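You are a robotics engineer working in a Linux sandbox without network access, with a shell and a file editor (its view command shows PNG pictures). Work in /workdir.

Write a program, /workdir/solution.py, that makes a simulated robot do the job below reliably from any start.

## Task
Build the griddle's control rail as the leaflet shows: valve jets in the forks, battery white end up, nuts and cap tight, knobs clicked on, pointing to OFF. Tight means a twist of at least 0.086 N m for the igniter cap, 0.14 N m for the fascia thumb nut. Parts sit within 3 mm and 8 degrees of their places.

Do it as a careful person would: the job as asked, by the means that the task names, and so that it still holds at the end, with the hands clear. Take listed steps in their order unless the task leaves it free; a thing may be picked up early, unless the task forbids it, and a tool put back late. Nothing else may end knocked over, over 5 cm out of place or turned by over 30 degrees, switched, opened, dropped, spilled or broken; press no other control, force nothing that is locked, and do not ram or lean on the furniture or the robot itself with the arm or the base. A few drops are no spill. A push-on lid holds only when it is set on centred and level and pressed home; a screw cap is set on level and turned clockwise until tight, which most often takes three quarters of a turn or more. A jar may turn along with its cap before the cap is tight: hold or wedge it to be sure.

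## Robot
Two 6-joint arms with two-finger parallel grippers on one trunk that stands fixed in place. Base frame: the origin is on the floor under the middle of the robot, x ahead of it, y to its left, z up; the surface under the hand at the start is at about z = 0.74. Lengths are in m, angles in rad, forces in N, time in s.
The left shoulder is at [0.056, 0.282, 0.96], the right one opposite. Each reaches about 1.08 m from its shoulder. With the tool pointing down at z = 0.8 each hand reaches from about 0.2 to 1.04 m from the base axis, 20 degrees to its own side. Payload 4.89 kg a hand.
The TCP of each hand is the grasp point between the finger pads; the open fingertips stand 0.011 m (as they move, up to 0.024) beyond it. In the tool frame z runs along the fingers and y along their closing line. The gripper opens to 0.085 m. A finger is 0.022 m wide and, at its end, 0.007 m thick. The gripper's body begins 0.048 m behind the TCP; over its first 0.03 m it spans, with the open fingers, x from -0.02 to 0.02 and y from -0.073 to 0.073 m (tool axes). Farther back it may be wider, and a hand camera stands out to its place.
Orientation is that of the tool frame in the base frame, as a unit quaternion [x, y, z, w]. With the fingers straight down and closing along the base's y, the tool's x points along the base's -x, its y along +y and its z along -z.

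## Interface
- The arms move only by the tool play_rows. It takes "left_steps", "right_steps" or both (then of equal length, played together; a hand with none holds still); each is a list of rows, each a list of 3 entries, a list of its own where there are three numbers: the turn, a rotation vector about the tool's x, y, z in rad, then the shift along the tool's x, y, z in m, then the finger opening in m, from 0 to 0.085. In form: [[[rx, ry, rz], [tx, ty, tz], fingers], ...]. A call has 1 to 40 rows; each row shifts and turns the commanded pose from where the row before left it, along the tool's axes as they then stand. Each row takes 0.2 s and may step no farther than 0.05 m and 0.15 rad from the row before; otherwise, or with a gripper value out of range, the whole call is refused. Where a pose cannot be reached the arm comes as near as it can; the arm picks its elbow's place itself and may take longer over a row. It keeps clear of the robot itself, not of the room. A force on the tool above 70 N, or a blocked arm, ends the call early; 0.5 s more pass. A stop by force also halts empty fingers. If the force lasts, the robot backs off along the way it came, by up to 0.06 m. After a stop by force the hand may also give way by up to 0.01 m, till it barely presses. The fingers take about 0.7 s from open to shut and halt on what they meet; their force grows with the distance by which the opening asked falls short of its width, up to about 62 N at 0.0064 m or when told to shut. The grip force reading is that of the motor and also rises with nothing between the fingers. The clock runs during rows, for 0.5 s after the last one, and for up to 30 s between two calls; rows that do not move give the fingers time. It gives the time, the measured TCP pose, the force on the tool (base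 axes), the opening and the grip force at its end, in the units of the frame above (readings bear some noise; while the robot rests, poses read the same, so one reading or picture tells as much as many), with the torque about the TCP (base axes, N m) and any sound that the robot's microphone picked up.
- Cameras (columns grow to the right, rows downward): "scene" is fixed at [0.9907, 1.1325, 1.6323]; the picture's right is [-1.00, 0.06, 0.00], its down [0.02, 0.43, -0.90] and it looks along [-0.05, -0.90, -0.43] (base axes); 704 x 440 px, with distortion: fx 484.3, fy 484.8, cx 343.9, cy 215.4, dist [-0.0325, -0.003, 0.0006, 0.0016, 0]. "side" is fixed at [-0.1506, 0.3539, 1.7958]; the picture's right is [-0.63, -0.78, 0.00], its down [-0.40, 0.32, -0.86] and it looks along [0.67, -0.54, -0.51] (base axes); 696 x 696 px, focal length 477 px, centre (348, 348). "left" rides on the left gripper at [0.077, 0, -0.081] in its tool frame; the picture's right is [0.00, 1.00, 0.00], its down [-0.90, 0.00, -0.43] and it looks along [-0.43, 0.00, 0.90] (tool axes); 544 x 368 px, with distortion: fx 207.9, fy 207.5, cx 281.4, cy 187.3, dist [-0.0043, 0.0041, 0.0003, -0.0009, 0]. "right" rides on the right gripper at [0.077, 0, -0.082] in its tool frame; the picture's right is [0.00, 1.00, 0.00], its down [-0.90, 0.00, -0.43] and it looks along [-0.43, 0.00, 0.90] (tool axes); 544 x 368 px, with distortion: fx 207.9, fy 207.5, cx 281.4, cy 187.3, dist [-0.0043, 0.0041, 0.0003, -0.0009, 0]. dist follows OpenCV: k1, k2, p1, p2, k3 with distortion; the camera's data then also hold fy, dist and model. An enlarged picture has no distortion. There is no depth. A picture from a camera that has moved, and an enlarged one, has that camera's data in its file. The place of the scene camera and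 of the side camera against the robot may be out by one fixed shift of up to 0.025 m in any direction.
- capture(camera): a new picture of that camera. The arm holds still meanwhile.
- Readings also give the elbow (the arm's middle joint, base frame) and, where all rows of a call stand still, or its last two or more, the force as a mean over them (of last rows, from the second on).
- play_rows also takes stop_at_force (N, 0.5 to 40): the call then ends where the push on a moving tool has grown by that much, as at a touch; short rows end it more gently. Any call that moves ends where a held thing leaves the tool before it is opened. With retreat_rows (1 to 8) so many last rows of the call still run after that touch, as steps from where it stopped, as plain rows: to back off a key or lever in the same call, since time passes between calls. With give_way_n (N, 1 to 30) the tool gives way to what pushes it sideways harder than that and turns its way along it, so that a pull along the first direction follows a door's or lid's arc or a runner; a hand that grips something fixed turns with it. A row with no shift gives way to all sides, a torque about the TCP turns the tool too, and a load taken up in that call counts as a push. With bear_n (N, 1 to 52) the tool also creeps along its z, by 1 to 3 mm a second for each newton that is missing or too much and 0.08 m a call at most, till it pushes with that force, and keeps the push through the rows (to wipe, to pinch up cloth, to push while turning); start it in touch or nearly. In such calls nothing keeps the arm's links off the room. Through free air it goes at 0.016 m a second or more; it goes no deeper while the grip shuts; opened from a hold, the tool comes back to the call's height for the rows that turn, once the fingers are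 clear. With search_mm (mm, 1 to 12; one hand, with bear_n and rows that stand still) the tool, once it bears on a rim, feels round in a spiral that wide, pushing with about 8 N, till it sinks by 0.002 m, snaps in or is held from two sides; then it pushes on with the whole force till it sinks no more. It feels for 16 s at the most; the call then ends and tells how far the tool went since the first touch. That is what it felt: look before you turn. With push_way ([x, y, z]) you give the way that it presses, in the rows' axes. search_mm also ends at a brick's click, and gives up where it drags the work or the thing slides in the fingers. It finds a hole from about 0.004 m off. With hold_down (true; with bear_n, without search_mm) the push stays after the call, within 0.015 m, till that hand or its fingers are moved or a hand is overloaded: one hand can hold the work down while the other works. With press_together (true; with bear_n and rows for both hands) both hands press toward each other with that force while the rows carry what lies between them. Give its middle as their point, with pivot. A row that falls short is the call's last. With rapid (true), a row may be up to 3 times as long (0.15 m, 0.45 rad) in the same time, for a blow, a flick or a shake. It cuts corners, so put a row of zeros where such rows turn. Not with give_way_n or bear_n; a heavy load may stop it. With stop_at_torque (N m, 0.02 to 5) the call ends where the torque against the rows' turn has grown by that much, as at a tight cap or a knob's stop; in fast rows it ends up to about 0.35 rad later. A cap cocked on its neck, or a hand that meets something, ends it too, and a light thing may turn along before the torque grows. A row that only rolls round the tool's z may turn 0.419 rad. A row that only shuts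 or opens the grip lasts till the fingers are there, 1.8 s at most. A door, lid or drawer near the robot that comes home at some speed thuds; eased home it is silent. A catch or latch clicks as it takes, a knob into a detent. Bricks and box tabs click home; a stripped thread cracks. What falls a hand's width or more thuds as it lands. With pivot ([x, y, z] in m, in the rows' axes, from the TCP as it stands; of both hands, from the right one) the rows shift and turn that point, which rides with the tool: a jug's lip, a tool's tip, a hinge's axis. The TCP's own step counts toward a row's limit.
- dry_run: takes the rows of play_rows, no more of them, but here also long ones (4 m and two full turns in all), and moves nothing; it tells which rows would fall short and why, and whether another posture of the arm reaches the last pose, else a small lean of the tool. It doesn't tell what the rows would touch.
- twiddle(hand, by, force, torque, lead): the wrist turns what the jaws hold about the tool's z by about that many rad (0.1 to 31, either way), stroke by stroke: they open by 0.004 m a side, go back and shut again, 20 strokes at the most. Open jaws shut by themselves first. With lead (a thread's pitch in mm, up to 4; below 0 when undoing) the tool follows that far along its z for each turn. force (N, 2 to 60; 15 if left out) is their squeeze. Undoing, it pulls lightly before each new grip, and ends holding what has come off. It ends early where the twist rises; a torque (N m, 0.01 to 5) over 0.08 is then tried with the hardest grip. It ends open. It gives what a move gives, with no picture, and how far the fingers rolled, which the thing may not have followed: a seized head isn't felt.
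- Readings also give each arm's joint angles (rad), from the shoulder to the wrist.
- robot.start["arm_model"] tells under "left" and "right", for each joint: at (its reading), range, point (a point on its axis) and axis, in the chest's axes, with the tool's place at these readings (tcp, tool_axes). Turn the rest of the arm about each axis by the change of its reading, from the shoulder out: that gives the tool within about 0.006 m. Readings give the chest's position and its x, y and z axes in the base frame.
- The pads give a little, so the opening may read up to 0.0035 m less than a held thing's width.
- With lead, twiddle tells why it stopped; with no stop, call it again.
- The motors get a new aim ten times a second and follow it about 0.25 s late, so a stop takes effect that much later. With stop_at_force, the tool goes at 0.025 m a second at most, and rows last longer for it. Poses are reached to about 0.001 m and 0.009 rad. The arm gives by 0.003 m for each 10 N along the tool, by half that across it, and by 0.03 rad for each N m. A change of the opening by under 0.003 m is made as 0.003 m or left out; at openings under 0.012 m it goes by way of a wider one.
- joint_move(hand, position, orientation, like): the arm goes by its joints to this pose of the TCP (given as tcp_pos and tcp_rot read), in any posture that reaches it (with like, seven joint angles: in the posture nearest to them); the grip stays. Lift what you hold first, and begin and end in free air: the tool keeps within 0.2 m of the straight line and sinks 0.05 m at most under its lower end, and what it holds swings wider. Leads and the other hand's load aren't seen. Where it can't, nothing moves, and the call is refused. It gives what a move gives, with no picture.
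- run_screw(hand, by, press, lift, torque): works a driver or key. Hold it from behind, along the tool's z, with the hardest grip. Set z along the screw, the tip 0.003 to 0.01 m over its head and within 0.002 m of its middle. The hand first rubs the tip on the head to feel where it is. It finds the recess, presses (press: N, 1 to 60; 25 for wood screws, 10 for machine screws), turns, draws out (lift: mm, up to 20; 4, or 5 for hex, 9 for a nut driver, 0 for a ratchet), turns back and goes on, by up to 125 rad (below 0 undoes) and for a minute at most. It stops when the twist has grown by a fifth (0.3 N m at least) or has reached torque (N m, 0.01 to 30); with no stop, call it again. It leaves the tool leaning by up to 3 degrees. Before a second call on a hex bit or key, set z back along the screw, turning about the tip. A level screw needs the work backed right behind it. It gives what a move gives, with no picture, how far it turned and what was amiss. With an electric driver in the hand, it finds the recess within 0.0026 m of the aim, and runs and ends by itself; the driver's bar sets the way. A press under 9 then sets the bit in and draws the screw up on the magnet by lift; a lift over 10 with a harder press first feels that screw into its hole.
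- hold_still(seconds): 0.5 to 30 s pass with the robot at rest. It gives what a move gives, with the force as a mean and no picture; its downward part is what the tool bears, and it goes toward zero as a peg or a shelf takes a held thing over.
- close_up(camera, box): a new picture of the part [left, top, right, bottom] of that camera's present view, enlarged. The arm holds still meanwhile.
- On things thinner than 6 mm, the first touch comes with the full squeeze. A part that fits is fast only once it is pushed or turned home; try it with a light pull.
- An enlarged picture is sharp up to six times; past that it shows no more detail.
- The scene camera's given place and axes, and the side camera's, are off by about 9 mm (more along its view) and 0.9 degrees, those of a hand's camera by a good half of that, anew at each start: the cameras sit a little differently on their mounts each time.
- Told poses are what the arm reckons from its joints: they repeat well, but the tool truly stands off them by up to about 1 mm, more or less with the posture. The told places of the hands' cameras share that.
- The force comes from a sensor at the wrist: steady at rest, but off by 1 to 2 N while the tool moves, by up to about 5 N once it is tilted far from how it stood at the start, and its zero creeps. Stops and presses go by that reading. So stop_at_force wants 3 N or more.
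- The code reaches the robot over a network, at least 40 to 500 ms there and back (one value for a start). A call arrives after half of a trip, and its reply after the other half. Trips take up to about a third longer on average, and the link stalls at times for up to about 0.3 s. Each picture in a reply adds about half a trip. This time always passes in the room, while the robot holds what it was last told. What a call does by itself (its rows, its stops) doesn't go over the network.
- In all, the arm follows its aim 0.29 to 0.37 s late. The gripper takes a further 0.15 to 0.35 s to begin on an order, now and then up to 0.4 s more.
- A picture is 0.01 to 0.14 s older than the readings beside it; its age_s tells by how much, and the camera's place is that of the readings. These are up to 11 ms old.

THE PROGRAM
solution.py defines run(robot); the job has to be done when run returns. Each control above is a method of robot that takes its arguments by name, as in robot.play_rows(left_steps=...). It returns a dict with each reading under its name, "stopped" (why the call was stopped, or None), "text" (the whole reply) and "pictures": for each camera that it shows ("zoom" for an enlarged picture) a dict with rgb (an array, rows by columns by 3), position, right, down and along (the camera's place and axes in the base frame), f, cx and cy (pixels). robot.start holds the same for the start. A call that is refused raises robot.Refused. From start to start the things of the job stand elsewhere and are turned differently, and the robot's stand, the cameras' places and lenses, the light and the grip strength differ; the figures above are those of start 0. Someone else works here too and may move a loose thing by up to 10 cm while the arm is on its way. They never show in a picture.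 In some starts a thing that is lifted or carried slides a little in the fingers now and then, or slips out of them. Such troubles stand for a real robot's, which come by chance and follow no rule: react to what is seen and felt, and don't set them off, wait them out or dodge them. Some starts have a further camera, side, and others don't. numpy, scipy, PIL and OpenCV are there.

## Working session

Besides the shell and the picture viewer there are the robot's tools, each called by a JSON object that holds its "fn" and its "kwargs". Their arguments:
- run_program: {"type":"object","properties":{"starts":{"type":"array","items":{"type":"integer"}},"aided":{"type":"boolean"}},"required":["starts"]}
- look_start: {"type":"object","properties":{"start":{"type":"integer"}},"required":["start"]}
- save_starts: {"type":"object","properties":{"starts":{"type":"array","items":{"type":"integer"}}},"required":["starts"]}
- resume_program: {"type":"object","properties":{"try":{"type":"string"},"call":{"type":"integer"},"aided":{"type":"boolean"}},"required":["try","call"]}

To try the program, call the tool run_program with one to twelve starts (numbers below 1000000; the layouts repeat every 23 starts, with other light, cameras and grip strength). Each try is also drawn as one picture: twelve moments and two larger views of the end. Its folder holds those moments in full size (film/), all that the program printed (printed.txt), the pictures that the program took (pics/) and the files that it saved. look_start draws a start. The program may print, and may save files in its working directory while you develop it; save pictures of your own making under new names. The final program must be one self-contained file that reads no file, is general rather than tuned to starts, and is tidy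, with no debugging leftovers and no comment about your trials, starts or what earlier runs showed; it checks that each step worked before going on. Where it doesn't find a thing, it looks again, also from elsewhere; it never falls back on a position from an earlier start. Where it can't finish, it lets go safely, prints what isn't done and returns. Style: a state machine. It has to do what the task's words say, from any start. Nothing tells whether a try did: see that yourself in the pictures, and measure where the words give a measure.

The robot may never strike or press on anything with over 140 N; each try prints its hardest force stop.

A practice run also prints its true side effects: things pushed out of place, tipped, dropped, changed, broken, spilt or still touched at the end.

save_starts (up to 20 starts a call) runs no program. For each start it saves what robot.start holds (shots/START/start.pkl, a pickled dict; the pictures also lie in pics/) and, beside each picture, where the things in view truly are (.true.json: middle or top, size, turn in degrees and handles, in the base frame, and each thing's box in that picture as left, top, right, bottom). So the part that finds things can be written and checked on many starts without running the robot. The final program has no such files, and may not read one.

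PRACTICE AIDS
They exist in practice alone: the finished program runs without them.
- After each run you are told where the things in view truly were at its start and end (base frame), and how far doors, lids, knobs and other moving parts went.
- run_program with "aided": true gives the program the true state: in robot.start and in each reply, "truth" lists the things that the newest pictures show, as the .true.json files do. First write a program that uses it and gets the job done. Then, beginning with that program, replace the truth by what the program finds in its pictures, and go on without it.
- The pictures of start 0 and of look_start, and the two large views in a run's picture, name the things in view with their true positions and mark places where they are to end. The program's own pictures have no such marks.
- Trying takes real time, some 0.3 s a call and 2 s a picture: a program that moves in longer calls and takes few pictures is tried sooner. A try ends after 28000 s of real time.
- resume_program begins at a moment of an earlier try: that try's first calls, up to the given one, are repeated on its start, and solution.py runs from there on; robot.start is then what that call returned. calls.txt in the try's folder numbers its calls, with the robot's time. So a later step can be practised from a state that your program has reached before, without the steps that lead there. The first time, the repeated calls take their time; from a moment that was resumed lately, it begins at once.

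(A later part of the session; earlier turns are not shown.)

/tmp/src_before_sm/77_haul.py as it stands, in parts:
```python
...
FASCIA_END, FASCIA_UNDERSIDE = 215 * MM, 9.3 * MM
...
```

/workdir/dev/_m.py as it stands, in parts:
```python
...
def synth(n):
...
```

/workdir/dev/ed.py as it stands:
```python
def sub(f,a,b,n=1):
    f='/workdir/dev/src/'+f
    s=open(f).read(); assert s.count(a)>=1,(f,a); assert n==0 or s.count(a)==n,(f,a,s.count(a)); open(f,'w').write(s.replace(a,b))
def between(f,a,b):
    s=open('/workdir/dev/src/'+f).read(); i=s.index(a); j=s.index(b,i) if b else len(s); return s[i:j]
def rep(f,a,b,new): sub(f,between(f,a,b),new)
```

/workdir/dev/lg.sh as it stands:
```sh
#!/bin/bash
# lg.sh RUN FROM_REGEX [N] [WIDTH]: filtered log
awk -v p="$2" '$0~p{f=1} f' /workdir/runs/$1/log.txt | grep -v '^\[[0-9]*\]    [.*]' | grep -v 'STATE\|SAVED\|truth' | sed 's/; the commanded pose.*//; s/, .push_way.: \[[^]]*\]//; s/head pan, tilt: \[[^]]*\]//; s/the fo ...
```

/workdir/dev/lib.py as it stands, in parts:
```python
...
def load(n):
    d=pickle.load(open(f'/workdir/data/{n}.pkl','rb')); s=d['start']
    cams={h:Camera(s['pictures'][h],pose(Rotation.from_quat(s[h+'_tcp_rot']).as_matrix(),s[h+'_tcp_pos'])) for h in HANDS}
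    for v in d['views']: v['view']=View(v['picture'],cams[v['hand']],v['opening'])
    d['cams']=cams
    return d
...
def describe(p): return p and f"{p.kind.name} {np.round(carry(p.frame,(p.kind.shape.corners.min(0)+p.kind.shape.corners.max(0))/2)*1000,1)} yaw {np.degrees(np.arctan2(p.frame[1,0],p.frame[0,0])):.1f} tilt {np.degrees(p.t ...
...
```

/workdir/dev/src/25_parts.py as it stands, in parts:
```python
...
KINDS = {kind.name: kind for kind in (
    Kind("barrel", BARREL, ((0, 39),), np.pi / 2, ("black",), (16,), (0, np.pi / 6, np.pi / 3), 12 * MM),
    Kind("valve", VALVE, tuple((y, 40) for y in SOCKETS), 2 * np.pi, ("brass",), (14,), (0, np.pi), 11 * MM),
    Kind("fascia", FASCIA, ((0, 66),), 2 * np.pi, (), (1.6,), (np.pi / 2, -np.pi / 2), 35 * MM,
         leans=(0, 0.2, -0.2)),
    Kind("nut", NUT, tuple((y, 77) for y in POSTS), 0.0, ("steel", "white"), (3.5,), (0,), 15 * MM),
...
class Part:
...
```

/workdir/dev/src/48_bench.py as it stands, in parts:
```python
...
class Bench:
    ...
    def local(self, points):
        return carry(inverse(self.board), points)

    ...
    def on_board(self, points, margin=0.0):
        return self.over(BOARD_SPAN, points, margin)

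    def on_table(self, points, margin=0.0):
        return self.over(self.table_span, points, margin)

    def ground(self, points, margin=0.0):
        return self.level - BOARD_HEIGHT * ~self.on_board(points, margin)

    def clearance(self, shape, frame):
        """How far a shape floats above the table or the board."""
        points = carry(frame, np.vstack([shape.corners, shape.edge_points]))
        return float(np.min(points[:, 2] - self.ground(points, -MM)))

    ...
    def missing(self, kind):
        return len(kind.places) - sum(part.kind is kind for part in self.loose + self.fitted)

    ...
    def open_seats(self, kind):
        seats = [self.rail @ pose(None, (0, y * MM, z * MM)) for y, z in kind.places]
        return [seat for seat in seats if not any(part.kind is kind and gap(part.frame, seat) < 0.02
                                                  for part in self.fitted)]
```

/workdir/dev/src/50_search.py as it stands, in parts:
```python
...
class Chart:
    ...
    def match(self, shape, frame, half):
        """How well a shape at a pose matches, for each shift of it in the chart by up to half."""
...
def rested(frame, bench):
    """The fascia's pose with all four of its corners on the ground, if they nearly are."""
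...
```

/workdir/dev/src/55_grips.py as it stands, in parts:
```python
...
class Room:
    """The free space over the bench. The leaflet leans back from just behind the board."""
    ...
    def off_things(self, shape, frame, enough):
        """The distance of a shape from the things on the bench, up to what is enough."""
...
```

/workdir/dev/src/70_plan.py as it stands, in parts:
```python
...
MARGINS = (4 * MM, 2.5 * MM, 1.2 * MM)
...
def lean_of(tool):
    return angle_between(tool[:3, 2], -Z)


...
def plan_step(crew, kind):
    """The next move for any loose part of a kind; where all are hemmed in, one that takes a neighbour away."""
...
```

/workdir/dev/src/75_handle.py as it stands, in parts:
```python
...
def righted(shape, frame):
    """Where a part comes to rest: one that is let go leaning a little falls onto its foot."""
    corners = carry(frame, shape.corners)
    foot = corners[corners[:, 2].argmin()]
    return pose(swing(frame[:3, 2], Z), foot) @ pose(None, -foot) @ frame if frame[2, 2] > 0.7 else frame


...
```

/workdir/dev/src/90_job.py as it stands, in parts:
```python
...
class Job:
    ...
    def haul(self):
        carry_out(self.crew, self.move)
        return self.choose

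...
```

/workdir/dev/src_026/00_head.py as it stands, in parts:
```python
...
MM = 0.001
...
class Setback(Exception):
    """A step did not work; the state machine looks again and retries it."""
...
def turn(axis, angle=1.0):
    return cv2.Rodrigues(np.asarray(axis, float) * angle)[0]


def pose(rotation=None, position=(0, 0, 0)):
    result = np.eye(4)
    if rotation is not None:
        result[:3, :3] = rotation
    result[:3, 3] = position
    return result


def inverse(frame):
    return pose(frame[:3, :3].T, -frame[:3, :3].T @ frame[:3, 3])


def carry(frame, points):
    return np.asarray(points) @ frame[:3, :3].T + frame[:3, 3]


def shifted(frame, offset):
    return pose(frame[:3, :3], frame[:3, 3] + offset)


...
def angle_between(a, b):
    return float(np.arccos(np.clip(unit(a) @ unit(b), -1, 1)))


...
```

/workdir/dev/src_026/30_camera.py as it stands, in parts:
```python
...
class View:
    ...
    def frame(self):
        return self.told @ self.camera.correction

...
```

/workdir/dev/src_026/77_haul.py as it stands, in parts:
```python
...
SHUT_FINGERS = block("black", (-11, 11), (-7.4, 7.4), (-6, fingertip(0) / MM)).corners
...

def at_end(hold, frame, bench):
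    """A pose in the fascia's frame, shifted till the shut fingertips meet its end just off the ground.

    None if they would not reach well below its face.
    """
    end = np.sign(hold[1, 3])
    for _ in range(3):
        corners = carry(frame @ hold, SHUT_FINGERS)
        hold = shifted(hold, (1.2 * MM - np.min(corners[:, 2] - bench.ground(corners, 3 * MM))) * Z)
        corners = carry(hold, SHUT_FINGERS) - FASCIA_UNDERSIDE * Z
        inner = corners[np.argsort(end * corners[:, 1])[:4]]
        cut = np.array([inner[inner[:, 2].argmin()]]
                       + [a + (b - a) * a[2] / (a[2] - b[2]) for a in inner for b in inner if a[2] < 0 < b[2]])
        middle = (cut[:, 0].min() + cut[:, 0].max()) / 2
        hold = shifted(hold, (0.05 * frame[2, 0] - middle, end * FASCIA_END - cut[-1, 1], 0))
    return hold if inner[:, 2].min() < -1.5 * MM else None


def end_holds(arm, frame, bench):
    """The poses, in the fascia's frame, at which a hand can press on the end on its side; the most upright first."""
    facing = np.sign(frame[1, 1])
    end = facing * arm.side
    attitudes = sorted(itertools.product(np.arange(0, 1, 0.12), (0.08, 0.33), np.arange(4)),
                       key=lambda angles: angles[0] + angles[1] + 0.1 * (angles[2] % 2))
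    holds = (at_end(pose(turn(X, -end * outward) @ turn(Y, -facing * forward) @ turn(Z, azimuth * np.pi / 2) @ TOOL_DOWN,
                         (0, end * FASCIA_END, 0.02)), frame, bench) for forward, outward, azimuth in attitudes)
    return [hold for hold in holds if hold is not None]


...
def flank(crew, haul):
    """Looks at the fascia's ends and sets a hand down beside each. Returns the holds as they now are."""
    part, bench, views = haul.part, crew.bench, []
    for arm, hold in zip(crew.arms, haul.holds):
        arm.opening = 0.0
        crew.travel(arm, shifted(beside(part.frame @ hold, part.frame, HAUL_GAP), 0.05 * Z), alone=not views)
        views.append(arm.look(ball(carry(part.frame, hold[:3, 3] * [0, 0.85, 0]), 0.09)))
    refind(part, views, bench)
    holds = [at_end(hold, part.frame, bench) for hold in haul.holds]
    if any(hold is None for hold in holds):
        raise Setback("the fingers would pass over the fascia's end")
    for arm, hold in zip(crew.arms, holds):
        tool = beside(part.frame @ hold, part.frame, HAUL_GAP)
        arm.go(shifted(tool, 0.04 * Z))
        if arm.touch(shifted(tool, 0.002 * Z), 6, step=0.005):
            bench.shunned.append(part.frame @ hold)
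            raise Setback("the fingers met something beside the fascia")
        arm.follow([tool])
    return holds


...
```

View /tmp/m.png

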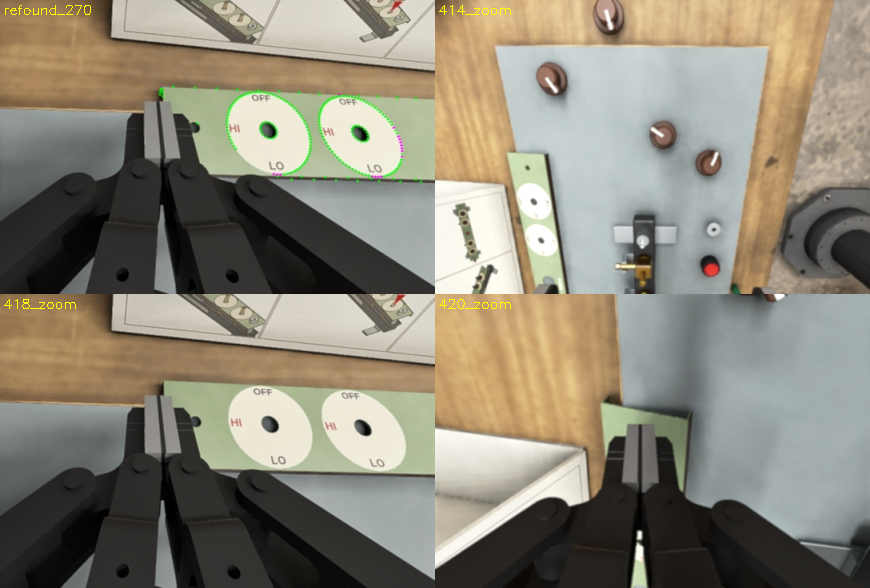

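```bash
cd /workdir/dev; cat > /tmp/e.py <<'EOF'
import sys; sys.path.insert(0,'/workdir/dev')
from ed import *
rep('77_haul.py','def at_end(','def end_holds','''def inner_face(hold):
    """The corners of the shut fingertips that face the fascia, from the level of its underside."""
    corners = carry(hold, SHUT_FINGERS) - FASCIA_UNDERSIDE * Z
    return corners[np.argsort(np.sign(hold[1, 3]) * corners[:, 1])[:4]]


def at_end(hold, frame, bench):
    """A pose in the fascia's frame, shifted till the shut fingertips meet its end just off the ground."""
    for _ in range(3):
        corners = carry(frame @ hold, SHUT_FINGERS)
        hold = shifted(hold, (1.2 * MM - np.min(corners[:, 2] - bench.ground(corners, 3 * MM))) * Z)
        inner = inner_face(hold)
        cut = np.array([inner[inner[:, 2].argmin()]]
                       + [a + (b - a) * a[2] / (a[2] - b[2]) for a in inner for b in inner if a[2] < 0 < b[2]])
        middle = (cut[:, 0].min() + cut[:, 0].max()) / 2
        hold = shifted(hold, (0.05 * frame[2, 0] - middle, np.sign(hold[1, 3]) * FASCIA_END - cut[-1, 1], 0))
    return hold


''')
sub('77_haul.py','return [hold for hold in holds if hold is not None]','return [hold for hold in holds if inner_face(hold)[:, 2].min() < -1.5 * MM]')
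sub('77_haul.py','''    holds = [at_end(hold, part.frame, bench) for hold in haul.holds]
    if any(hold is None for hold in holds):
        raise Setback("the fingers would pass over the fascia's end")
''','''    part.frame = rested(part.frame, bench)
    holds = [at_end(hold, part.frame, bench) for hold in haul.holds]
''')
EOF
python3 /tmp/e.py; cat _m.py | head -40; cat > _t.py <<'EOF'
exec(open('_m.py').read().split("if __name__=='__main__'")[0])
for n in range(23):
    crew=synth(n); b=crew.bench; p=next(p for p in b.loose if p.kind.name=='fascia')
    print(n,(b.board[:2,3]*1000).round(),(b.local(p.centre)*1000).round(),describe(p)[-28:-7],crew.arms[0].kinematics.base.round(3))
EOF
python3 _t.py
```

```text
exec(open('lib.py').read())
exec(open('_j.py').read().split("if __name__")[0].split("\n",1)[1])
def snap(*a): pass
NAMES={'gas valve':'valve','igniter barrel':'barrel','control fascia':'fascia','fascia thumb nut':'nut','igniter battery':'battery','igniter cap':'cap','burner knob':'knob'}
RAILS={2:(.795,-.115),4:(.795,-.115),6:(.795,-.115),9:(0.845,-0.115),11:(0.795,-0.015),13:(0.845,-0.015),15:(0.845,-0.065),20:(0.845,-0.015)}
class FakeRobot: pass
def synth(n):
    T=truth(n); r=FakeRobot(); r.start=pickle.load(open(f'/workdir/shots/{n}/start.pkl','rb')); crew=Crew(r)
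    b=[t for t in T if 'board' in t['name']]; rr=[t for t in T if t['name']=='gas rail']
    xy=(rr[0]['centre'][0],rr[0]['centre'][1]-0.013) if rr else (b[0]['centre'][0]-0.015,b[0]['centre'][1]) if b else RAILS[n]
    bench=crew.bench=Bench.__new__(Bench); bench.rail=pose(None,(*xy,0.752)); bench.table_span=[(-216,208),(-660,532)]; bench.loose=[]; bench.fitted=[]; bench.shunned=[]; bench.board=bench.rail
    for t in T:
        if t['name'] in NAMES:
            k=KINDS[NAMES[t['name']]]; R=turn(Z,np.radians(t['yaw']+90))
            if k.name=='fascia': R=turn(Y,np.radians(t['tilt']))@R
            elif t['tilt']>60: R=R@turn(X if k.name=='valve' else Y,np.radians(t['tilt']))
            f=pose(R,np.array(t['centre'])-R@((k.shape.corners.min(0)+k.shape.corners.max(0))/2))
            if k.name!='fascia': f=shifted(f,-bench.clearance(k.shape,f)*Z)
            bench.loose.append(Part(k,f))
    return crew
if __name__=='__main__':
  for n in map(int,sys.argv[1:]):
    crew=synth(n); bench=crew.bench
    for k in('barrel','valve'):
        bench.loose=[p for p in bench.loose if p.kind.name!=k]; bench.fitted+=[Part(KINDS[k],s) for s in bench.open_seats(KINDS[k])]
    f=[p for p in bench.loose if p.kind.name=='fascia'][0]; out=f'{n} {np.round(bench.local(f.frame[:3,3])[:2]*1000)}'
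    for step in range(5):
        t=time.time(); pl=Planner(crew,f); m=next(filter(None,(pl.direct(f.frame,g) for g in MARGINS)),None)
        if m: out+=f' | direct {m.arm.hand} lean {np.degrees(lean_of(f.frame@m.grip.tool)):.0f}'; break
        h=plan_haul(pl)
        if not h: out+=f' | NONE {time.time()-t:.1f}s'; break
        out+=f' | haul {np.round(bench.local(h.target[:3,3])[:2]*1000)} leans {[round(np.degrees(lean_of(f.frame@x))) for x in h.holds]} cam {[np.round((f.frame@x)[:2,0],1).tolist() for x in h.holds]} {time.time()-t:.1f}s'; f.frame=h.target
    print(out,flush=True)
0 [795. -65.] [130.   0.   5.] 57.] yaw 0.0 tilt 0.0 [0.06 0.42 0.96]
1 [845. -15.] [130.   0.   5.] 57.] yaw 0.0 tilt 0.0 [0.06 0.42 0.96]
2 [ 795. -115.] [130.   0.   5.] 57.] yaw 0.0 tilt 0.0 [0.06 0.42 0.96]
3 [795. -15.] [130.   0.   5.] 57.] yaw 0.0 tilt 0.0 [0.06 0.42 0.96]
4 [ 795. -115.] [166.  39.  -0.]  yaw -178.0 tilt 12.0 [0.06 0.42 0.96]
5 [795.  35.] [107.  38.   5.] ] yaw -178.0 tilt 0.0 [0.06 0.42 0.96]
6 [ 795. -115.] [165. -24.  -0.] ] yaw 180.0 tilt 12.0 [0.06 0.42 0.96]
7 [ 795. -115.] [130.   0.   5.] 57.] yaw 0.0 tilt 0.0 [0.06 0.42 0.96]
8 [ 795. -165.] [130.   0.   5.] 57.] yaw 0.0 tilt 0.0 [0.06 0.42 0.96]
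9 [ 845. -115.] [130.   0.   5.] 57.] yaw 0.0 tilt 0.0 [0.06 0.42 0.96]
10 [ 795. -165.] [130.   0.   5.] 57.] yaw 0.0 tilt 0.0 [0.06 0.42 0.96]
11 [795. -15.] [152.  -7.   5.] ] yaw -175.0 tilt 0.0 [0.06 0.42 0.96]
12 [795.  35.] [130.   0.   5.] 57.] yaw 0.0 tilt 0.0 [0.06 0.42 0.96]
13 [845. -15.] [147.  46.   5.] ] yaw -177.0 tilt 0.0 [0.06 0.42 0.96]
14 [795.  35.] [134. -22.   5.] .] yaw 174.0 tilt 0.0 [0.06 0.42 0.96]
15 [845. -65.] [130.   0.   5.] 57.] yaw 0.0 tilt 0.0 [0.06 0.42 0.96]
16 [795. -65.] [ 128. -122.    5.] 7.] yaw -8.0 tilt 0.0 [0.06 0.42 0.96]
17 [ 795. -115.] [130.   0.   5.] 57.] yaw 0.0 tilt 0.0 [0.06 0.42 0.96]
18 [ 845. -115.] [130.   0.   5.] 57.] yaw 0.0 tilt 0.0 [0.06 0.42 0.96]
19 [ 845. -165.] [166. -79.   0.] 2.] yaw 0.0 tilt 12.0 [0.06 0.42 0.96]
20 [845. -15.] [127.  26.   5.] ] yaw -175.0 tilt 0.0 [0.06 0.42 0.96]
21 [ 845. -115.] [130.   0.   5.] 57.] yaw 0.0 tilt 0.0 [0.06 0.42 0.96]
22 [845. -15.] [130.   0.   5.] 57.] yaw 0.0 tilt 0.0 [0.06 0.42 0.96]
```

```bash
cd /workdir/dev; cat > _f.py <<'EOF'
exec(open('_m.py').read().split("if __name__=='__main__'")[0])
for bx,by in eval(sys.argv[1]):
  print('board',bx,by)
  for fx,tilt,yaw in ((110,0,0),(130,0,6),(150,0,-5),(150,0,5),(158,12,0),(166,12,0),(166,12,2),(172,12,-1)):
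    row=f'  x{fx} t{tilt} yaw{yaw}:'
    for fy in (-130,-80,-30,30,80,130):
        crew=synth(0); b=crew.bench; b.board=b.rail=pose(None,(bx,by,0.752)); b.loose=[]
        for k in('barrel','valve'): b.fitted+=[Part(KINDS[k],s) for s in b.open_seats(KINDS[k])]
        f=Part(KINDS['fascia'],b.board@pose(turn(Z,np.radians(yaw))@turn(Y,np.radians(tilt)),(fx*MM,fy*MM,-0.006*(tilt>0)))); b.loose.append(f); out=''
        for step in range(5):
            try: m=plan_step(crew,f.kind)
            except Setback: out+='X'; break
            if isinstance(m,Haul): out+='h'; f.frame=m.target
            else: out+='d'; break
        row+=f' {fy}:{out:4}'
    print(row,flush=True)
EOF
(python3 _f.py "[(0.845,-0.165),(0.845,-0.065),(0.795,-0.165)]" > /tmp/n1.txt 2>&1 & python3 _f.py "[(0.845,0.035),(0.845,-0.015),(0.795,0.035)]" > /tmp/n2.txt 2>&1; wait); cat /tmp/n1.txt /tmp/n2.txt
```

```text
board 0.845 -0.165
  x110 t0 yaw0: -130:d    -80:d    -30:d    30:hd   80:hd   130:hd  
  x130 t0 yaw6: -130:hd   -80:hd   -30:hd   30:hd   80:hd   130:hd  
  x150 t0 yaw-5: -130:X    -80:hd   -30:hd   30:hd   80:hd   130:hd  
  x150 t0 yaw5: -130:X    -80:hd   -30:hd   30:hd   80:hd   130:hd  
  x158 t12 yaw0: -130:X    -80:hd   -30:hd   30:hd   80:hd   130:hd  
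  x166 t12 yaw0: -130:X    -80:hhd  -30:hd   30:hd   80:hd   130:hd  
  x166 t12 yaw2: -130:X    -80:hd   -30:hd   30:hd   80:hd   130:hd  
  x172 t12 yaw-1: -130:X    -80:hhd  -30:hd   30:hd   80:hd   130:hd  
board 0.845 -0.065
  x110 t0 yaw0: -130:d    -80:hd   -30:hd   30:hd   80:hd   130:hd  
  x130 t0 yaw6: -130:hd   -80:hd   -30:hd   30:hd   80:hd   130:hd  
  x150 t0 yaw-5: -130:hd   -80:hd   -30:hd   30:hd   80:hd   130:hd  
  x150 t0 yaw5: -130:hd   -80:hd   -30:hd   30:hd   80:hd   130:hd  
  x158 t12 yaw0: -130:hd   -80:hd   -30:hd   30:hd   80:hd   130:hd  
  x166 t12 yaw0: -130:hd   -80:hd   -30:hd   30:hd   80:hd   130:hd  
  x166 t12 yaw2: -130:hd   -80:hd   -30:hd   30:hd   80:hd   130:hd  
  x172 t12 yaw-1: -130:hd   -80:hd   -30:hd   30:hd   80:hd   130:hd  
board 0.795 -0.165
  x110 t0 yaw0: -130:d    -80:d    -30:d    30:d    80:d    130:d   
  x130 t0 yaw6: -130:d    -80:d    -30:d    30:d    80:d    130:hd  
  x150 t0 yaw-5: -130:d    -80:d    -30:d    30:d    80:hd   130:hd  
  x150 t0 yaw5: -130:d    -80:d    -30:d    30:hd   80:hd   130:hd  
  x158 t12 yaw0: -130:hd   -80:hd   -30:hd   30:hd   80:hd   130:hd  
  x166 t12 yaw0: -130:hd   -80:hd   -30:hd   30:hd   80:hd   130:hd  
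  x166 t12 yaw2: -130:hd   -80:hd   -30:hd   30:hd   80:hd   130:hd  
  x172 t12 yaw-1: -130:hd   -80:hd   -30:hd   30:hd   80:hd   130:hd  
board 0.845 0.035
  x110 t0 yaw0: -130:hd   -80:hd   -30:hd   30:hd   80:hd   130:hd  
  x130 t0 yaw6: -130:hd   -80:hd   -30:hd   30:hd   80:hd   130:hd  
  x150 t0 yaw-5: -130:hd   -80:hd   -30:hd   30:hd   80:hd   130:hd  
  x150 t0 yaw5: -130:hd   -80:hd   -30:hd   30:hd   80:hd   130:hd  
  x158 t12 yaw0: -130:hd   -80:hd   -30:hd   30:hd   80:hd   130:hd  
  x166 t12 yaw0: -130:hd   -80:hd   -30:hd   30:hd   80:hd   130:hd  
  x166 t12 yaw2: -130:hd   -80:hd   -30:hd   30:hd   80:hd   130:hd  
  x172 t12 yaw-1: -130:hd   -80:hd   -30:hd   30:hd   80:hd   130:hd  
board 0.845 -0.015
  x110 t0 yaw0: -130:hd   -80:hd   -30:hd   30:hd   80:hd   130:hd  
  x130 t0 yaw6: -130:hd   -80:hd   -30:hd   30:hd   80:hd   130:hd  
  x150 t0 yaw-5: -130:hd   -80:hd   -30:hd   30:hd   80:hd   130:hd  
  x150 t0 yaw5: -130:hd   -80:hd   -30:hd   30:hd   80:hd   130:hd  
  x158 t12 yaw0: -130:hd   -80:hd   -30:hd   30:hd   80:hd   130:hd  
  x166 t12 yaw0: -130:hd   -80:hd   -30:hd   30:hd   80:hd   130:hd  
  x166 t12 yaw2: -130:hd   -80:hd   -30:hd   30:hd   80:hd   130:hd  
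  x172 t12 yaw-1: -130:hd   -80:hd   -30:hd   30:hd   80:hd   130:hd  
board 0.795 0.035
  x110 t0 yaw0: -130:d    -80:d    -30:hd   30:d    80:d    130:d   
  x130 t0 yaw6: -130:d    -80:hd   -30:hd   30:d    80:d    130:d   
  x150 t0 yaw-5: -130:hd   -80:hd   -30:hd   30:hd   80:hd   130:d   
  x150 t0 yaw5: -130:hd   -80:hd   -30:hd   30:hd   80:d    130:d   
  x158 t12 yaw0: -130:hd   -80:hd   -30:hd   30:hd   80:hd   130:hd  
  x166 t12 yaw0: -130:hd   -80:hd   -30:hd   30:hd   80:hd   130:hd  
  x166 t12 yaw2: -130:hd   -80:hd   -30:hd   30:hd   80:hd   130:hd  
  x172 t12 yaw-1: -130:hd   -80:hd   -30:hd   30:hd   80:hd   130:hd  
```

```bash
cd /workdir/dev; grep -il "crack" ../runs/02*/log.txt; grep -ho "heard: [^|]*" ../runs/02[67]*/log.txt | sed 's/[0-9.]\+/N/g' | sort | uniq -c | sort -rn | head; ./lg.sh 027_start35 "MOVE knob" 90 200
```

```text
     56 heard: snap
      1 heard: thud 
[409] MOVE knob [ 700.9 -408.2 753.7] yaw -31.7 tilt 0.0 s 0.81 ('right', True, 0.004) [ 0.7953 -0.0473 0.8336]
[412] refound knob [ 701. -408.3 753.7] yaw -31.4 tilt 0.0 s 0.79 [ 0.121 -0.0762 -0.0247]
[414] > 12 r {'stop_at_force': 5} [ 700.3 -408.6 778. ] F [0.5 0.9 1.2] M [-0.12 0.08 0.02] w 0.0352 
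[416] shut 0.0241 0.0
[418] SETBACK the fingers did not close well on the knob
[419] > hold_still r {'seconds': 0.5} [ 699.9 -407.6 843.1] F [0.8 1.1 0. ] M [-0.15 0.13 0.02] w 0.0347 
[432] track 0.79 [ 0. 0. -0.15 0.31 -0.05 0.11]
[432] still there knob [ 608.9 -248. 753.4] yaw 51.8 tilt 0.0 s 0.81 0.8155
[432] still there knob [ 816.9 -369.1 765.7] yaw 115.0 tilt 0.0 s 0.79 0.8216
[432] still there knob [ 869.4 -254.4 766. ] yaw 162.2 tilt 0.0 s 0.74 0.8465
[436] inspect [ 0.6523 -0.4869 0.7526] ['knob'] knob [ 646.8 -491.7 753.5] yaw -43.5 tilt 0.0 s 0.82
[436] HAVE knob [ 608.9 -248. 753.4] yaw 51.8 tilt 0.0 s 0.81
[436] HAVE knob [ 816.9 -369.1 765.7] yaw 115.0 tilt 0.0 s 0.79
[436] HAVE knob [ 869.4 -254.4 766. ] yaw 162.2 tilt 0.0 s 0.74
[436] HAVE knob [ 646.8 -491.7 753.5] yaw -43.5 tilt 0.0 s 0.82
[436] MOVE knob [ 646.8 -491.7 753.5] yaw -43.5 tilt 0.0 s 0.82 ('right', True, 0.004) [ 0.7954 -0.0474 0.8336]
[438] refound knob [ 646.9 -491.8 753.5] yaw -42.8 tilt 0.0 s 0.80 [ 0.0939 -0.1256 0.0138]
[440] > 12 r {'stop_at_force': 5} [ 647.2 -491.1 773.4] F [0.5 0.8 0.6] M [-0.13 0.07 0.04] w 0.0357 
[442] shut 0.0241 0.0239
[443] > 7 r {'stop_at_force': 11} [ 647. -491. 803.5] F [ 0.2 0.7 -0.2] M [-0.11 0.03 0. ] w 0.0239 
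[445] hold 0.71 0.73 0.71 [-0.15 0.03 2.5 0.99 -0.88 0.45] [ 0.83 -0.87 0.67]
[445] track 0.84 [-0. 0. 0. -0.45 -0.2 0.33]
[445] counterpart [ 0. 0. 0. 0.15 -0.04 -0. ]
[449] > 15 r {'stop_at_force': 4} [796.7 -46.3 885.2] F [1. 0.7 0.1] M [-0.1 0.13 0.01] w 0.0239 | stopped in row 8 (right hand): touch
[449] touch (17.67, ([1.16, 0.37]), ([ 0.18, -0.28, -0.3 ]))
[450] > 6 r {'bear_n': 10} [796.5 -46.1 868.2] F [-0.1 1. 7. ] M [-0.18 0.14 0.05] w 0.0239 
[450] height (0.67, ([1.02, 0.58]), ([ 0.19, -0.4 , -0.3 ]))
[451] > 6 r {'bear_n': 22} [796.9 -46. 867.9] F [-0.6 2. 21.7] M [-0.14 0.18 0.04] w 0.0239 
[452] > 6 r {'bear_n': 34} [797.3 -45.8 867. ] F [-6.3 0.2 34.6] M [-0.18 0.3 0.04] w 0.0239 | heard: snap
[452] pressed (-0.53, ([1.77, 0.8 ]), ([ 0.06, -0.29, 0.15])) snap
[453] > 6 r {'bear_n': 2} [797.2 -45.9 867.1] F [2.5 3.4 2. ] M [-0.04 -0.06 0.05] w 0.0239 
[456] after 0.77 [-0.25 0.15 1.98 0.7 -0.11 0.6 ]
[456] DONE knob
[456] MOVE knob [ 608.9 -248. 753.4] yaw 51.8 tilt 0.0 s 0.81 ('left', True, 0.004) [0.7955 0.1774 0.8336]
[461] refound knob [ 608.6 -247.8 753.5] yaw 52.0 tilt 0.0 s 0.73 [-0.3133 0.2261 0.0821]
[463] > 13 l {'stop_at_force': 5} [ 608. -248.2 773.4] F [-0.2 -0.6 -0.1] M [ 0.08 -0.03 0.02] w 0.0352 
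[465] shut 0.0241 0.0239
[466] > 7 l {'stop_at_force': 11} [ 608.5 -248.2 804.5] F [-0.8 -0.9 -0.5] M [ 0.1 -0.1 0.02] w 0.0239 
[468] hold 0.58 0.59 0.59 [-0.08 -0.01 4.52 -2.05 -0.56 0.65] [-1.09 -0.63 -0.59]
[468] track 0.77 [-0. -0. -0. 0.06 0.38 0.79]
[468] counterpart [ 0. -0. -0. -0.38 0.15 -0. ]
[472] > 15 l {'stop_at_force': 4} [795.2 178.5 886.2] F [-0.5 -0.2 0.8] M [ 0.09 -0.07 0.03] w 0.0239 | stopped in row 6 (left hand): touch
[472] touch (19.48, ([ 1.14, -0.11]), ([ 0.07, -0.13, 0.2 ]))
[473] > 6 l {'bear_n': 10} [795.3 178.7 886. ] F [-2.5 0.1 9.7] M [0.13 0.01 0.04] w 0.0239 
[474] hold 0.78 0.78 0.78 [-0.15 0.02 -4.67 -0.72 -0.67 1.33] [ 0.06 -0.72 0.32]
[474] height (18.96, ([ 1.1, -0.6]), ([ 0.32, -0.14, 4.87]))
[475] > 3 l {'bear_n': 10, 'search_mm': 4} [794.3 179.1 868.9] F [-0.4 -0.2 1.8] M [0.04 0.01 0.03] w 0.0239 the left tool went since the first touch: [-0.0013, 0.0005, -0.0173] | | stopped in row 3 (
[476] > 6 l {'bear_n': 10} [794.4 179.1 868.7] F [-1.4 0.1 9.8] M [0.09 0.14 0.04] w 0.0239 
[476] height (1.69, ([ 0.71, -0.56]), ([-0.34, -0.99, 4.87]))
[477] > 6 l {'bear_n': 22} [794.7 179.1 868.4] F [-4.9 0.7 21.3] M [0.15 0.16 0.04] w 0.0239 
[478] > 6 l {'bear_n': 34} [794.7 178.9 868. ] F [-5.4 1.4 34.5] M [0.13 0.05 0.03] w 0.0239 
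[479] > 6 l {'bear_n': 44} [794.8 178.9 865.7] F [-7.5 1.5 43.7] M [0.23 0.07 0.04] w 0.0239 | heard: snap
[479] pressed (-1.29, ([ 1.57, -0.72]), ([-0.3 , -1.8 , 4.87])) snap
[480] > 6 l {'bear_n': 2} [794.9 179.2 865.9] F [ 2.6 -0.8 2.5] M [ 0.11 -0.27 0.03] w 0.0239 
[483] after 0.73 [-0.15 -0.01 5.08 0.34 -0.07 0.62]
[487] track 0.72 [ 0. -0. -0.08 0.28 0.07 0.76]
[487] after 0.71 [-0.13 0.12 4.81 -0.22 -0.14 0.91]
[490] > 12 l {'stop_at_force': 5} [795.4 178.1 867.4] F [-0.7 -1. 0.2] M [ 0.13 -0.11 0.03] w 0.032 
[492] shut 0.0241 0.0239
[493] > 2 l {'stop_at_torque': 0.2} [795.4 178.3 867.6] F [-0.6 -1. 0.3] M [ 0.13 -0.06 0.02] w 0.0239 | stopped in row 2 (left hand): the torque grew by the amount asked
[496] after 0.74 [ 0.04 0.05 1.55 -0.09 -0.09 0.71]
[496] DONE knob
[496] MOVE knob [ 816.9 -369.1 765.7] yaw 115.0 tilt 0.0 s 0.79 ('right', True, 0.004) [ 0.7948 -0.1121 0.8336]
[499] refound knob [ 817.2 -369.2 765.8] yaw 115.5 tilt 0.0 s 0.79 [ 0.2805 -0.1261 0.126 ]
[501] > 12 r {'stop_at_force': 5} [ 817.7 -369.7 785.4] F [1. 0.5 1.5] M [-0.08 0.14 0.03] w 0.0357 
[503] shut 0.0241 0.0239
[504] > 7 r {'stop_at_force': 11} [ 817.3 -369.8 815.2] F [ 0.7 0.8 -0.3] M [-0.14 0.1 0.02] w 0.0239 
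[506] hold 0.7 0.71 0.72 [-0.2 0.03 -1.84 1.02 -0.96 -0.26] [ 0.6 -0.95 0.32]
[506] track 0.75 [ 0. 0. -0. 0.77 -0.28 0.42]
[506] counterpart [ 0. 0. 0. 0.52 -0.12 -0. ]
[510] > 15 r {'stop_at_force': 4} [ 795.1 -113.9 887.5] F [0.5 0.9 1.3] M [-0.17 0.07 0.04] w 0.0239 | stopped in row 6 (right hand): touch
[510] touch (20.23, ([-0.08, -0.45]), ([ 0.12, -0.14, 0.08]))
[511] > 6 r {'bear_n': 10} [ 795.4 -113.6 887.6] F [-1.4 0.4 10.3] M [-0.18 0.11 0.05] w 0.0239 
[512] hold 0.81 0.8 0.82 [ 0.01 -0.01 2.85 0.7 -0.3 -0.87] [ 0.13 -0.28 -0.08]
[512] height (20.42, ([0.47, 0.2 ]), ([ 0.25, -0.24, -2.66]))
[513] > 3 r {'bear_n': 10, 'search_mm': 4} [ 793.5 -110.5 868. ] F [0.5 0.9 1.9] M [-0.17 0.06 0.02] w 0.0239 the right tool went since the first touch: [-0.0019, 0.0032, -0.0194] | | stopped in row 3
[514] > 6 r {'bear_n': 10} [ 793.6 -110.3 867.7] F [-1.1 0.1 10.5] M [-0.12 0.2 0.03] w 0.0239 
[514] height (0.54, ([-0.76, 3.09]), ([-0.42, -1.22, -3.23]))
[515] > 6 r {'bear_n': 22} [ 793.7 -110.3 867.5] F [-3.9 -0.9 21.6] M [-0.15 0.27 0.03] w 0.0239 
[516] > 6 r {'bear_n': 34} [ 794.2 -110.1 867.2] F [-4.6 -1.6 32.5] M [-0.23 0.13 0.03] w 0.0239 
[517] > 6 r {'bear_n': 44} [ 794. -110.4 866.1] F [-6.9 -2.2 43.3] M [-0.38 0.18 0.01] w 0.0239 | heard: snap
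[517] pressed (-1.03, ([0.16, 2.93]), ([-0.5 , -2.13, -3.24])) snap
[518] > 6 r {'bear_n': 2} [ 794.5 -110.7 866.3] F [1.8 1.1 0.8] M [-0.24 0.03 0.03] w 0.0239 
[521] after 0.75 [ 0.05 0.04 -1.81 0.37 0.35 0.73]
[521] DONE knob
[521] MOVE knob [ 869.4 -254.4 766. ] yaw 162.2 tilt 0.0 s 0.74 ('right', False, 0.004) [ 0.7201 -0.043 0.7526]
[523] refound knob [ 869.9 -254.3 766. ] yaw 160.4 tilt 0.0 s 0.78 [0.4404 0.1774 0.0657]
[525] > 12 r {'stop_at_force': 5} [ 870.6 -254.2 785.7] F [0.9 0.6 0.9] M [-0.1 0.14 0.01] w 0.0357 
[527] shut 0.0241 0.0239
[528] > 7 r {'stop_at_force': 11} [ 870.8 -253.9 816.2] F [ 1.1 1. -0.5] M [-0.16 0.14 0. ] w 0.0239 
```

```bash
cd /workdir/dev; cat > _t.py <<'EOF'
import re,glob,numpy as np
rows=[]
for f in sorted(glob.glob('../runs/02[4-7]*/log.txt')):
    L=open(f).read().splitlines(); cur=None
    for l in L:
        if 'MOVE knob' in l: cur=dict(run=f.split('/')[2],tilt=float(re.search(r'tilt ([\d.]+)',l)[1]),holds=[],final='True' in l,y=float(l.split('[')[-1].split()[1]),after=None,truth=None)
        elif cur and re.match(r'\[\d+\] hold ',l):
            v=np.array(re.findall(r'\[([^\]]*)\]',l)[1].split(),float); cur['holds'].append((v[2],float(l.split()[4])))
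        elif cur and re.match(r'\[\d+\] after ',l) and cur['after'] is None: cur['after']=np.array(re.findall(r'\[([^\]]*)\]',l)[1].split(),float)[2]
        elif cur and ' truth [' in l and cur['final'] and cur['holds'] and cur['truth'] is None:
            T=eval(l.split(' truth ')[1]); t=[t for t in T if 'knob' in t[0] and abs(t[1][1]-cur['y'])<0.01 and t[1][2]>0.83]
            if t: cur['truth']=t[0][2]+90
        elif cur and 'DONE knob' in l: rows.append(cur); cur=None
for r in rows:
    if r['truth'] is not None and (abs(r['truth'])>1.5 or abs(r['holds'][0][0])>2): print(r['run'],r['tilt'],r['holds'],'after',r['after'],'true',r['truth'])
a=np.array([(r['holds'][0][0],r['truth'],r['after'],r['tilt']) for r in rows if r['truth'] is not None]); print(len(a))
u=a[a[:,3]<5]; print('upright: true rms',np.sqrt(np.mean(u[:,1]**2)),'if ignoring hold',np.sqrt(np.mean((u[:,1]-u[:,0])**2)),'half',np.sqrt(np.mean((u[:,1]-.5*u[:,0])**2)),'after err',np.sqrt(np.mean((u[:,1]-u[:,2])**2)))
EOF
python3 _t.py
```

```text
024_start31 0.0 [(np.float64(-5.12), 0.76), (np.float64(-1.0), 0.83)] after 0.76 true 1.0
024_start46 0.0 [(np.float64(-1.4), 0.78), (np.float64(1.64), 0.83)] after -2.04 true -2.0
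026_start37 0.0 [(np.float64(-2.18), 0.8), (np.float64(0.86), 0.78)] after -0.6 true -1.0
026_start41 0.0 [(np.float64(-1.83), 0.82), (np.float64(1.39), 0.82)] after -0.4 true -2.0
026_start42 0.0 [(np.float64(-0.03), 0.8), (np.float64(-0.06), 0.79)] after 1.23 true 2.0
027_start35 0.0 [(np.float64(2.5), 0.71)] after 1.98 true 2.0
027_start35 0.0 [(np.float64(4.52), 0.59), (np.float64(-4.67), 0.78)] after 5.08 true 5.0
027_start35 0.0 [(np.float64(-1.84), 0.72), (np.float64(2.85), 0.82)] after -1.81 true -3.0
027_start35 0.0 [(np.float64(4.97), 0.57)] after 4.11 true 4.0
027_start45 0.0 [(np.float64(-1.39), 0.75)] after -1.32 true -2.0
77
upright: true rms 1.1867816581938533 if ignoring hold 1.051910401582638 half 0.899809447746311 after err 0.6960633773961338
```

```bash
cd /workdir/dev; cat > _t.py <<'EOF'
exec(open('_m.py').read().split("if __name__=='__main__'")[0])
im=np.full((560,1300,3),255,np.uint8)
P=lambda x,y:(int(650-y),int(250-x))
cv2.rectangle(im,P(208,532),P(-216,-660),(150,200,230),2); cv2.rectangle(im,P(180,420),P(-150,-420),(150,150,150),2); cv2.rectangle(im,P(16,210),P(-16,-210),(0,0,0),2)
col=dict(valve=(0,170,220),barrel=(0,0,0),nut=(200,100,0),battery=(0,160,0),cap=(0,0,255),knob=(40,60,120),fascia=(120,200,120))
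for n in range(23):
    crew=synth(n); b=crew.bench
    for p in b.loose:
        x,y,z=b.local(p.centre)*1000
        cv2.circle(im,P(x,y),5,col[p.kind.name],-1 if p.tilt<0.1 else 1)
        if p.tilt>0.1: cv2.putText(im,str(round(np.degrees(p.tilt))),P(x,y-6),0,0.35,col[p.kind.name],1)
cv2.imwrite('/tmp/m.png',im)
EOF
python3 _t.py
```

```text
(no output)
```

View /tmp/m.png

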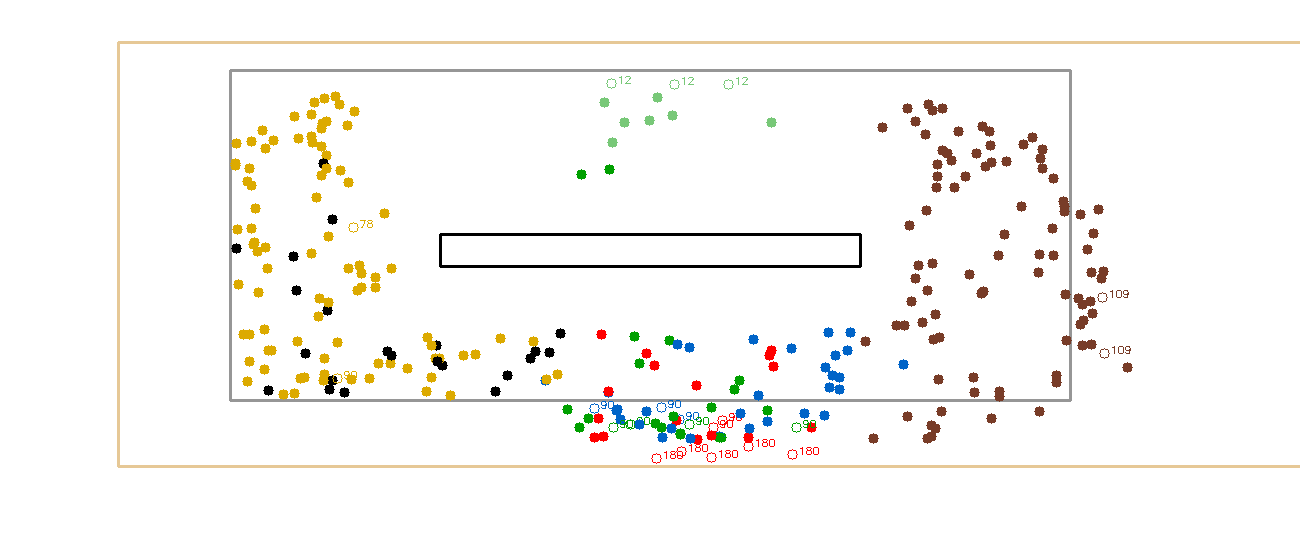

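```bash
cd /workdir/dev; python3 - <<'EOF'
import sys; sys.path.insert(0,'/workdir/dev')
from ed import *
sub('77_haul.py','(0.08, 0.33), np.arange(4))','(0.08, 0.16, 0.33), np.arange(4))')
EOF
cat > _g.py <<'EOF'
"""planner on synthetic layouts: _g.py SEED COUNT | _g.py - seeds"""
exec(open('_m.py').read().split("if __name__=='__main__'")[0])
import collections,os
if not os.path.exists('pool.pk'):
    pool=collections.defaultdict(list); got={}
    for f in sorted(_g.glob('../runs/0[12]*/state1.pk')): got[int(f.split('start')[1].split('/')[0])%23]=f
    for n in range(23):
        b=synth(n).bench
        for p in b.loose:
            if p.kind.name in('barrel','fascia') or n not in got: pool[p.kind.name].append(inverse(b.board)@p.frame)
        if n in got:
            d=pickle.load(open(got[n],'rb'))
            for k,f in d['loose']:
                if k not in('barrel','fascia'): pool[k].append(inverse(d.get('board',d['rail']))@f)
    pickle.dump(dict(pool),open('pool.pk','wb')); print({k:len(v) for k,v in pool.items()},sorted(got))
pool=pickle.load(open('pool.pk','rb'))
def layout(seed):
    rng=np.random.default_rng(seed); crew=synth(int(rng.integers(23))); b=crew.bench; b.loose=[]
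    for name in ('fascia','barrel','valve','battery','cap','nut','knob'):
        k=KINDS[name]
        while b.missing(k):
            f=b.board@pool[name][rng.integers(len(pool[name]))]; c=carry(f,k.shape.centre); l=b.local(c); tilt=angle_between(f[:3,2],Z)
            on=b.on_board(carry(f,k.shape.corners))
            if name=='fascia': f=shifted(f,(0,rng.normal(0,0.02)*(abs(l[0]-0.13)>0.001),0))
            elif on.all()!=on.any() and tilt>0.1: f=shifted(f,rng.normal(0,0.03)*(Y if abs(l[0]+0.15)<0.03 else X))
            else:
                f=pose(turn(Z,rng.uniform(0,6.3)),c+rng.normal(0,0.012,3)*[1,1,0])@pose(None,-c)@f
                on2=b.on_board(carry(f,k.shape.corners))
                if on2.all()!=on2.any() and not b.on_board(carry(f,k.shape.centre),-0.004): continue
                f=shifted(f,-b.clearance(k.shape,f)*Z)
            if not b.on_table(carry(f,k.shape.centre)[None],-0.006)[0]: continue
            if name=='fascia' or Room(b).off_things(k.shape,f,0.012)>=0.012:
                if not k.period: f=f@pose(turn(Z,np.arctan2(f[2,1],f[2,0])))
                b.loose.append(Part(k,f))
    return crew
if __name__=='__main__':
  seeds=range(int(sys.argv[1]),int(sys.argv[1])+int(sys.argv[2])) if sys.argv[1]!='-' else list(map(int,sys.argv[2:])); bad=0
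  for n in seeds:
    crew=layout(n); bench=crew.bench; out=f'{n} board {(bench.board[:2,3]*1000).round()}:'; t0=time.time(); worst=0; fail=False
    for k in KINDS.values():
        moves=0
        while bench.open_seats(k):
            t=time.time(); before=list(bench.loose); moves+=1
            try:
                if moves>8: raise Setback
                m=plan_step(crew,k)
            except Setback as e:
                fail=True; bench.loose=before
                out+=f' FAIL({moves} {[(describe(p),(bench.local(p.centre)*1000).round().tolist()) for p in bench.loose if p.kind is k]})'; bench.loose=[p for p in bench.loose if p.kind is not k]; bench.fitted+=[Part(k,s) for s in bench.open_seats(k)]; break
            finally: worst=max(worst,time.time()-t)
            if isinstance(m,Haul): out+=' HAUL'; m.part.frame=m.target; continue
            l=np.degrees([lean_of(m.part.frame@m.grip.tool),lean_of(m.target@m.grip.tool)]).round().astype(int)
            out+=f" {m.part.kind.name[:3]}{m.arm.hand[0].upper()}{'' if m.final else '>'}{f'({l[0]},{l[1]})' if l.any() else ''}{'' if m.margin==MARGINS[0] else '!'}"
            f=righted(m.part.kind.shape,m.target); m.part.frame=f if m.part.kind.period else f@pose(turn(Z,np.arctan2(f[2,1],f[2,0])))
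            if m.final: bench.loose.remove(m.part); bench.fitted.append(m.part); moves=0
    bad+=fail
    if fail or worst>60 or sys.argv[1]=='-': print(out,f'| {time.time()-t0:.0f}s worst {worst:.0f}s',flush=True)
  print('failed',bad,'of',len(seeds))
EOF
python3 _g.py - 0; (timeout 560 python3 _g.py 0 60 > /tmp/n1.txt 2>&1 & timeout 560 python3 _g.py 100 60 > /tmp/n2.txt 2>&1; wait); cat /tmp/n1.txt /tmp/n2.txt
```

```text
{'barrel': 23, 'fascia': 23, 'knob': 92, 'nut': 45, 'cap': 23, 'valve': 92, 'battery': 23} [0, 1, 2, 3, 4, 5, 6, 7, 8, 9, 10, 11, 12, 13, 14, 15, 16, 17, 18, 19, 20, 21, 22]
0 board [ 845. -165.]: barR valL valL> valR valL> valR valL> valR HAUL fasR(11,11) nutR nutL batR capR knoR knoR knoR knoR | 4s worst 2s
failed 0 of 1
failed 0 of 60
152 board [845. -65.]: barR valL valR valL valL>(15,15) valR HAUL FAIL(2 [('fascia [932.  195.  757.4] yaw 180.0 tilt 0.0 s 0.00', [87.0, 260.0, 5.0])]) nutR>(15,15) nutR nutR>(30,60) nutL batR capR knoR knoR knoR> knoL knoR>(37,43) knoL | 16s worst 6s
failed 1 of 60
```

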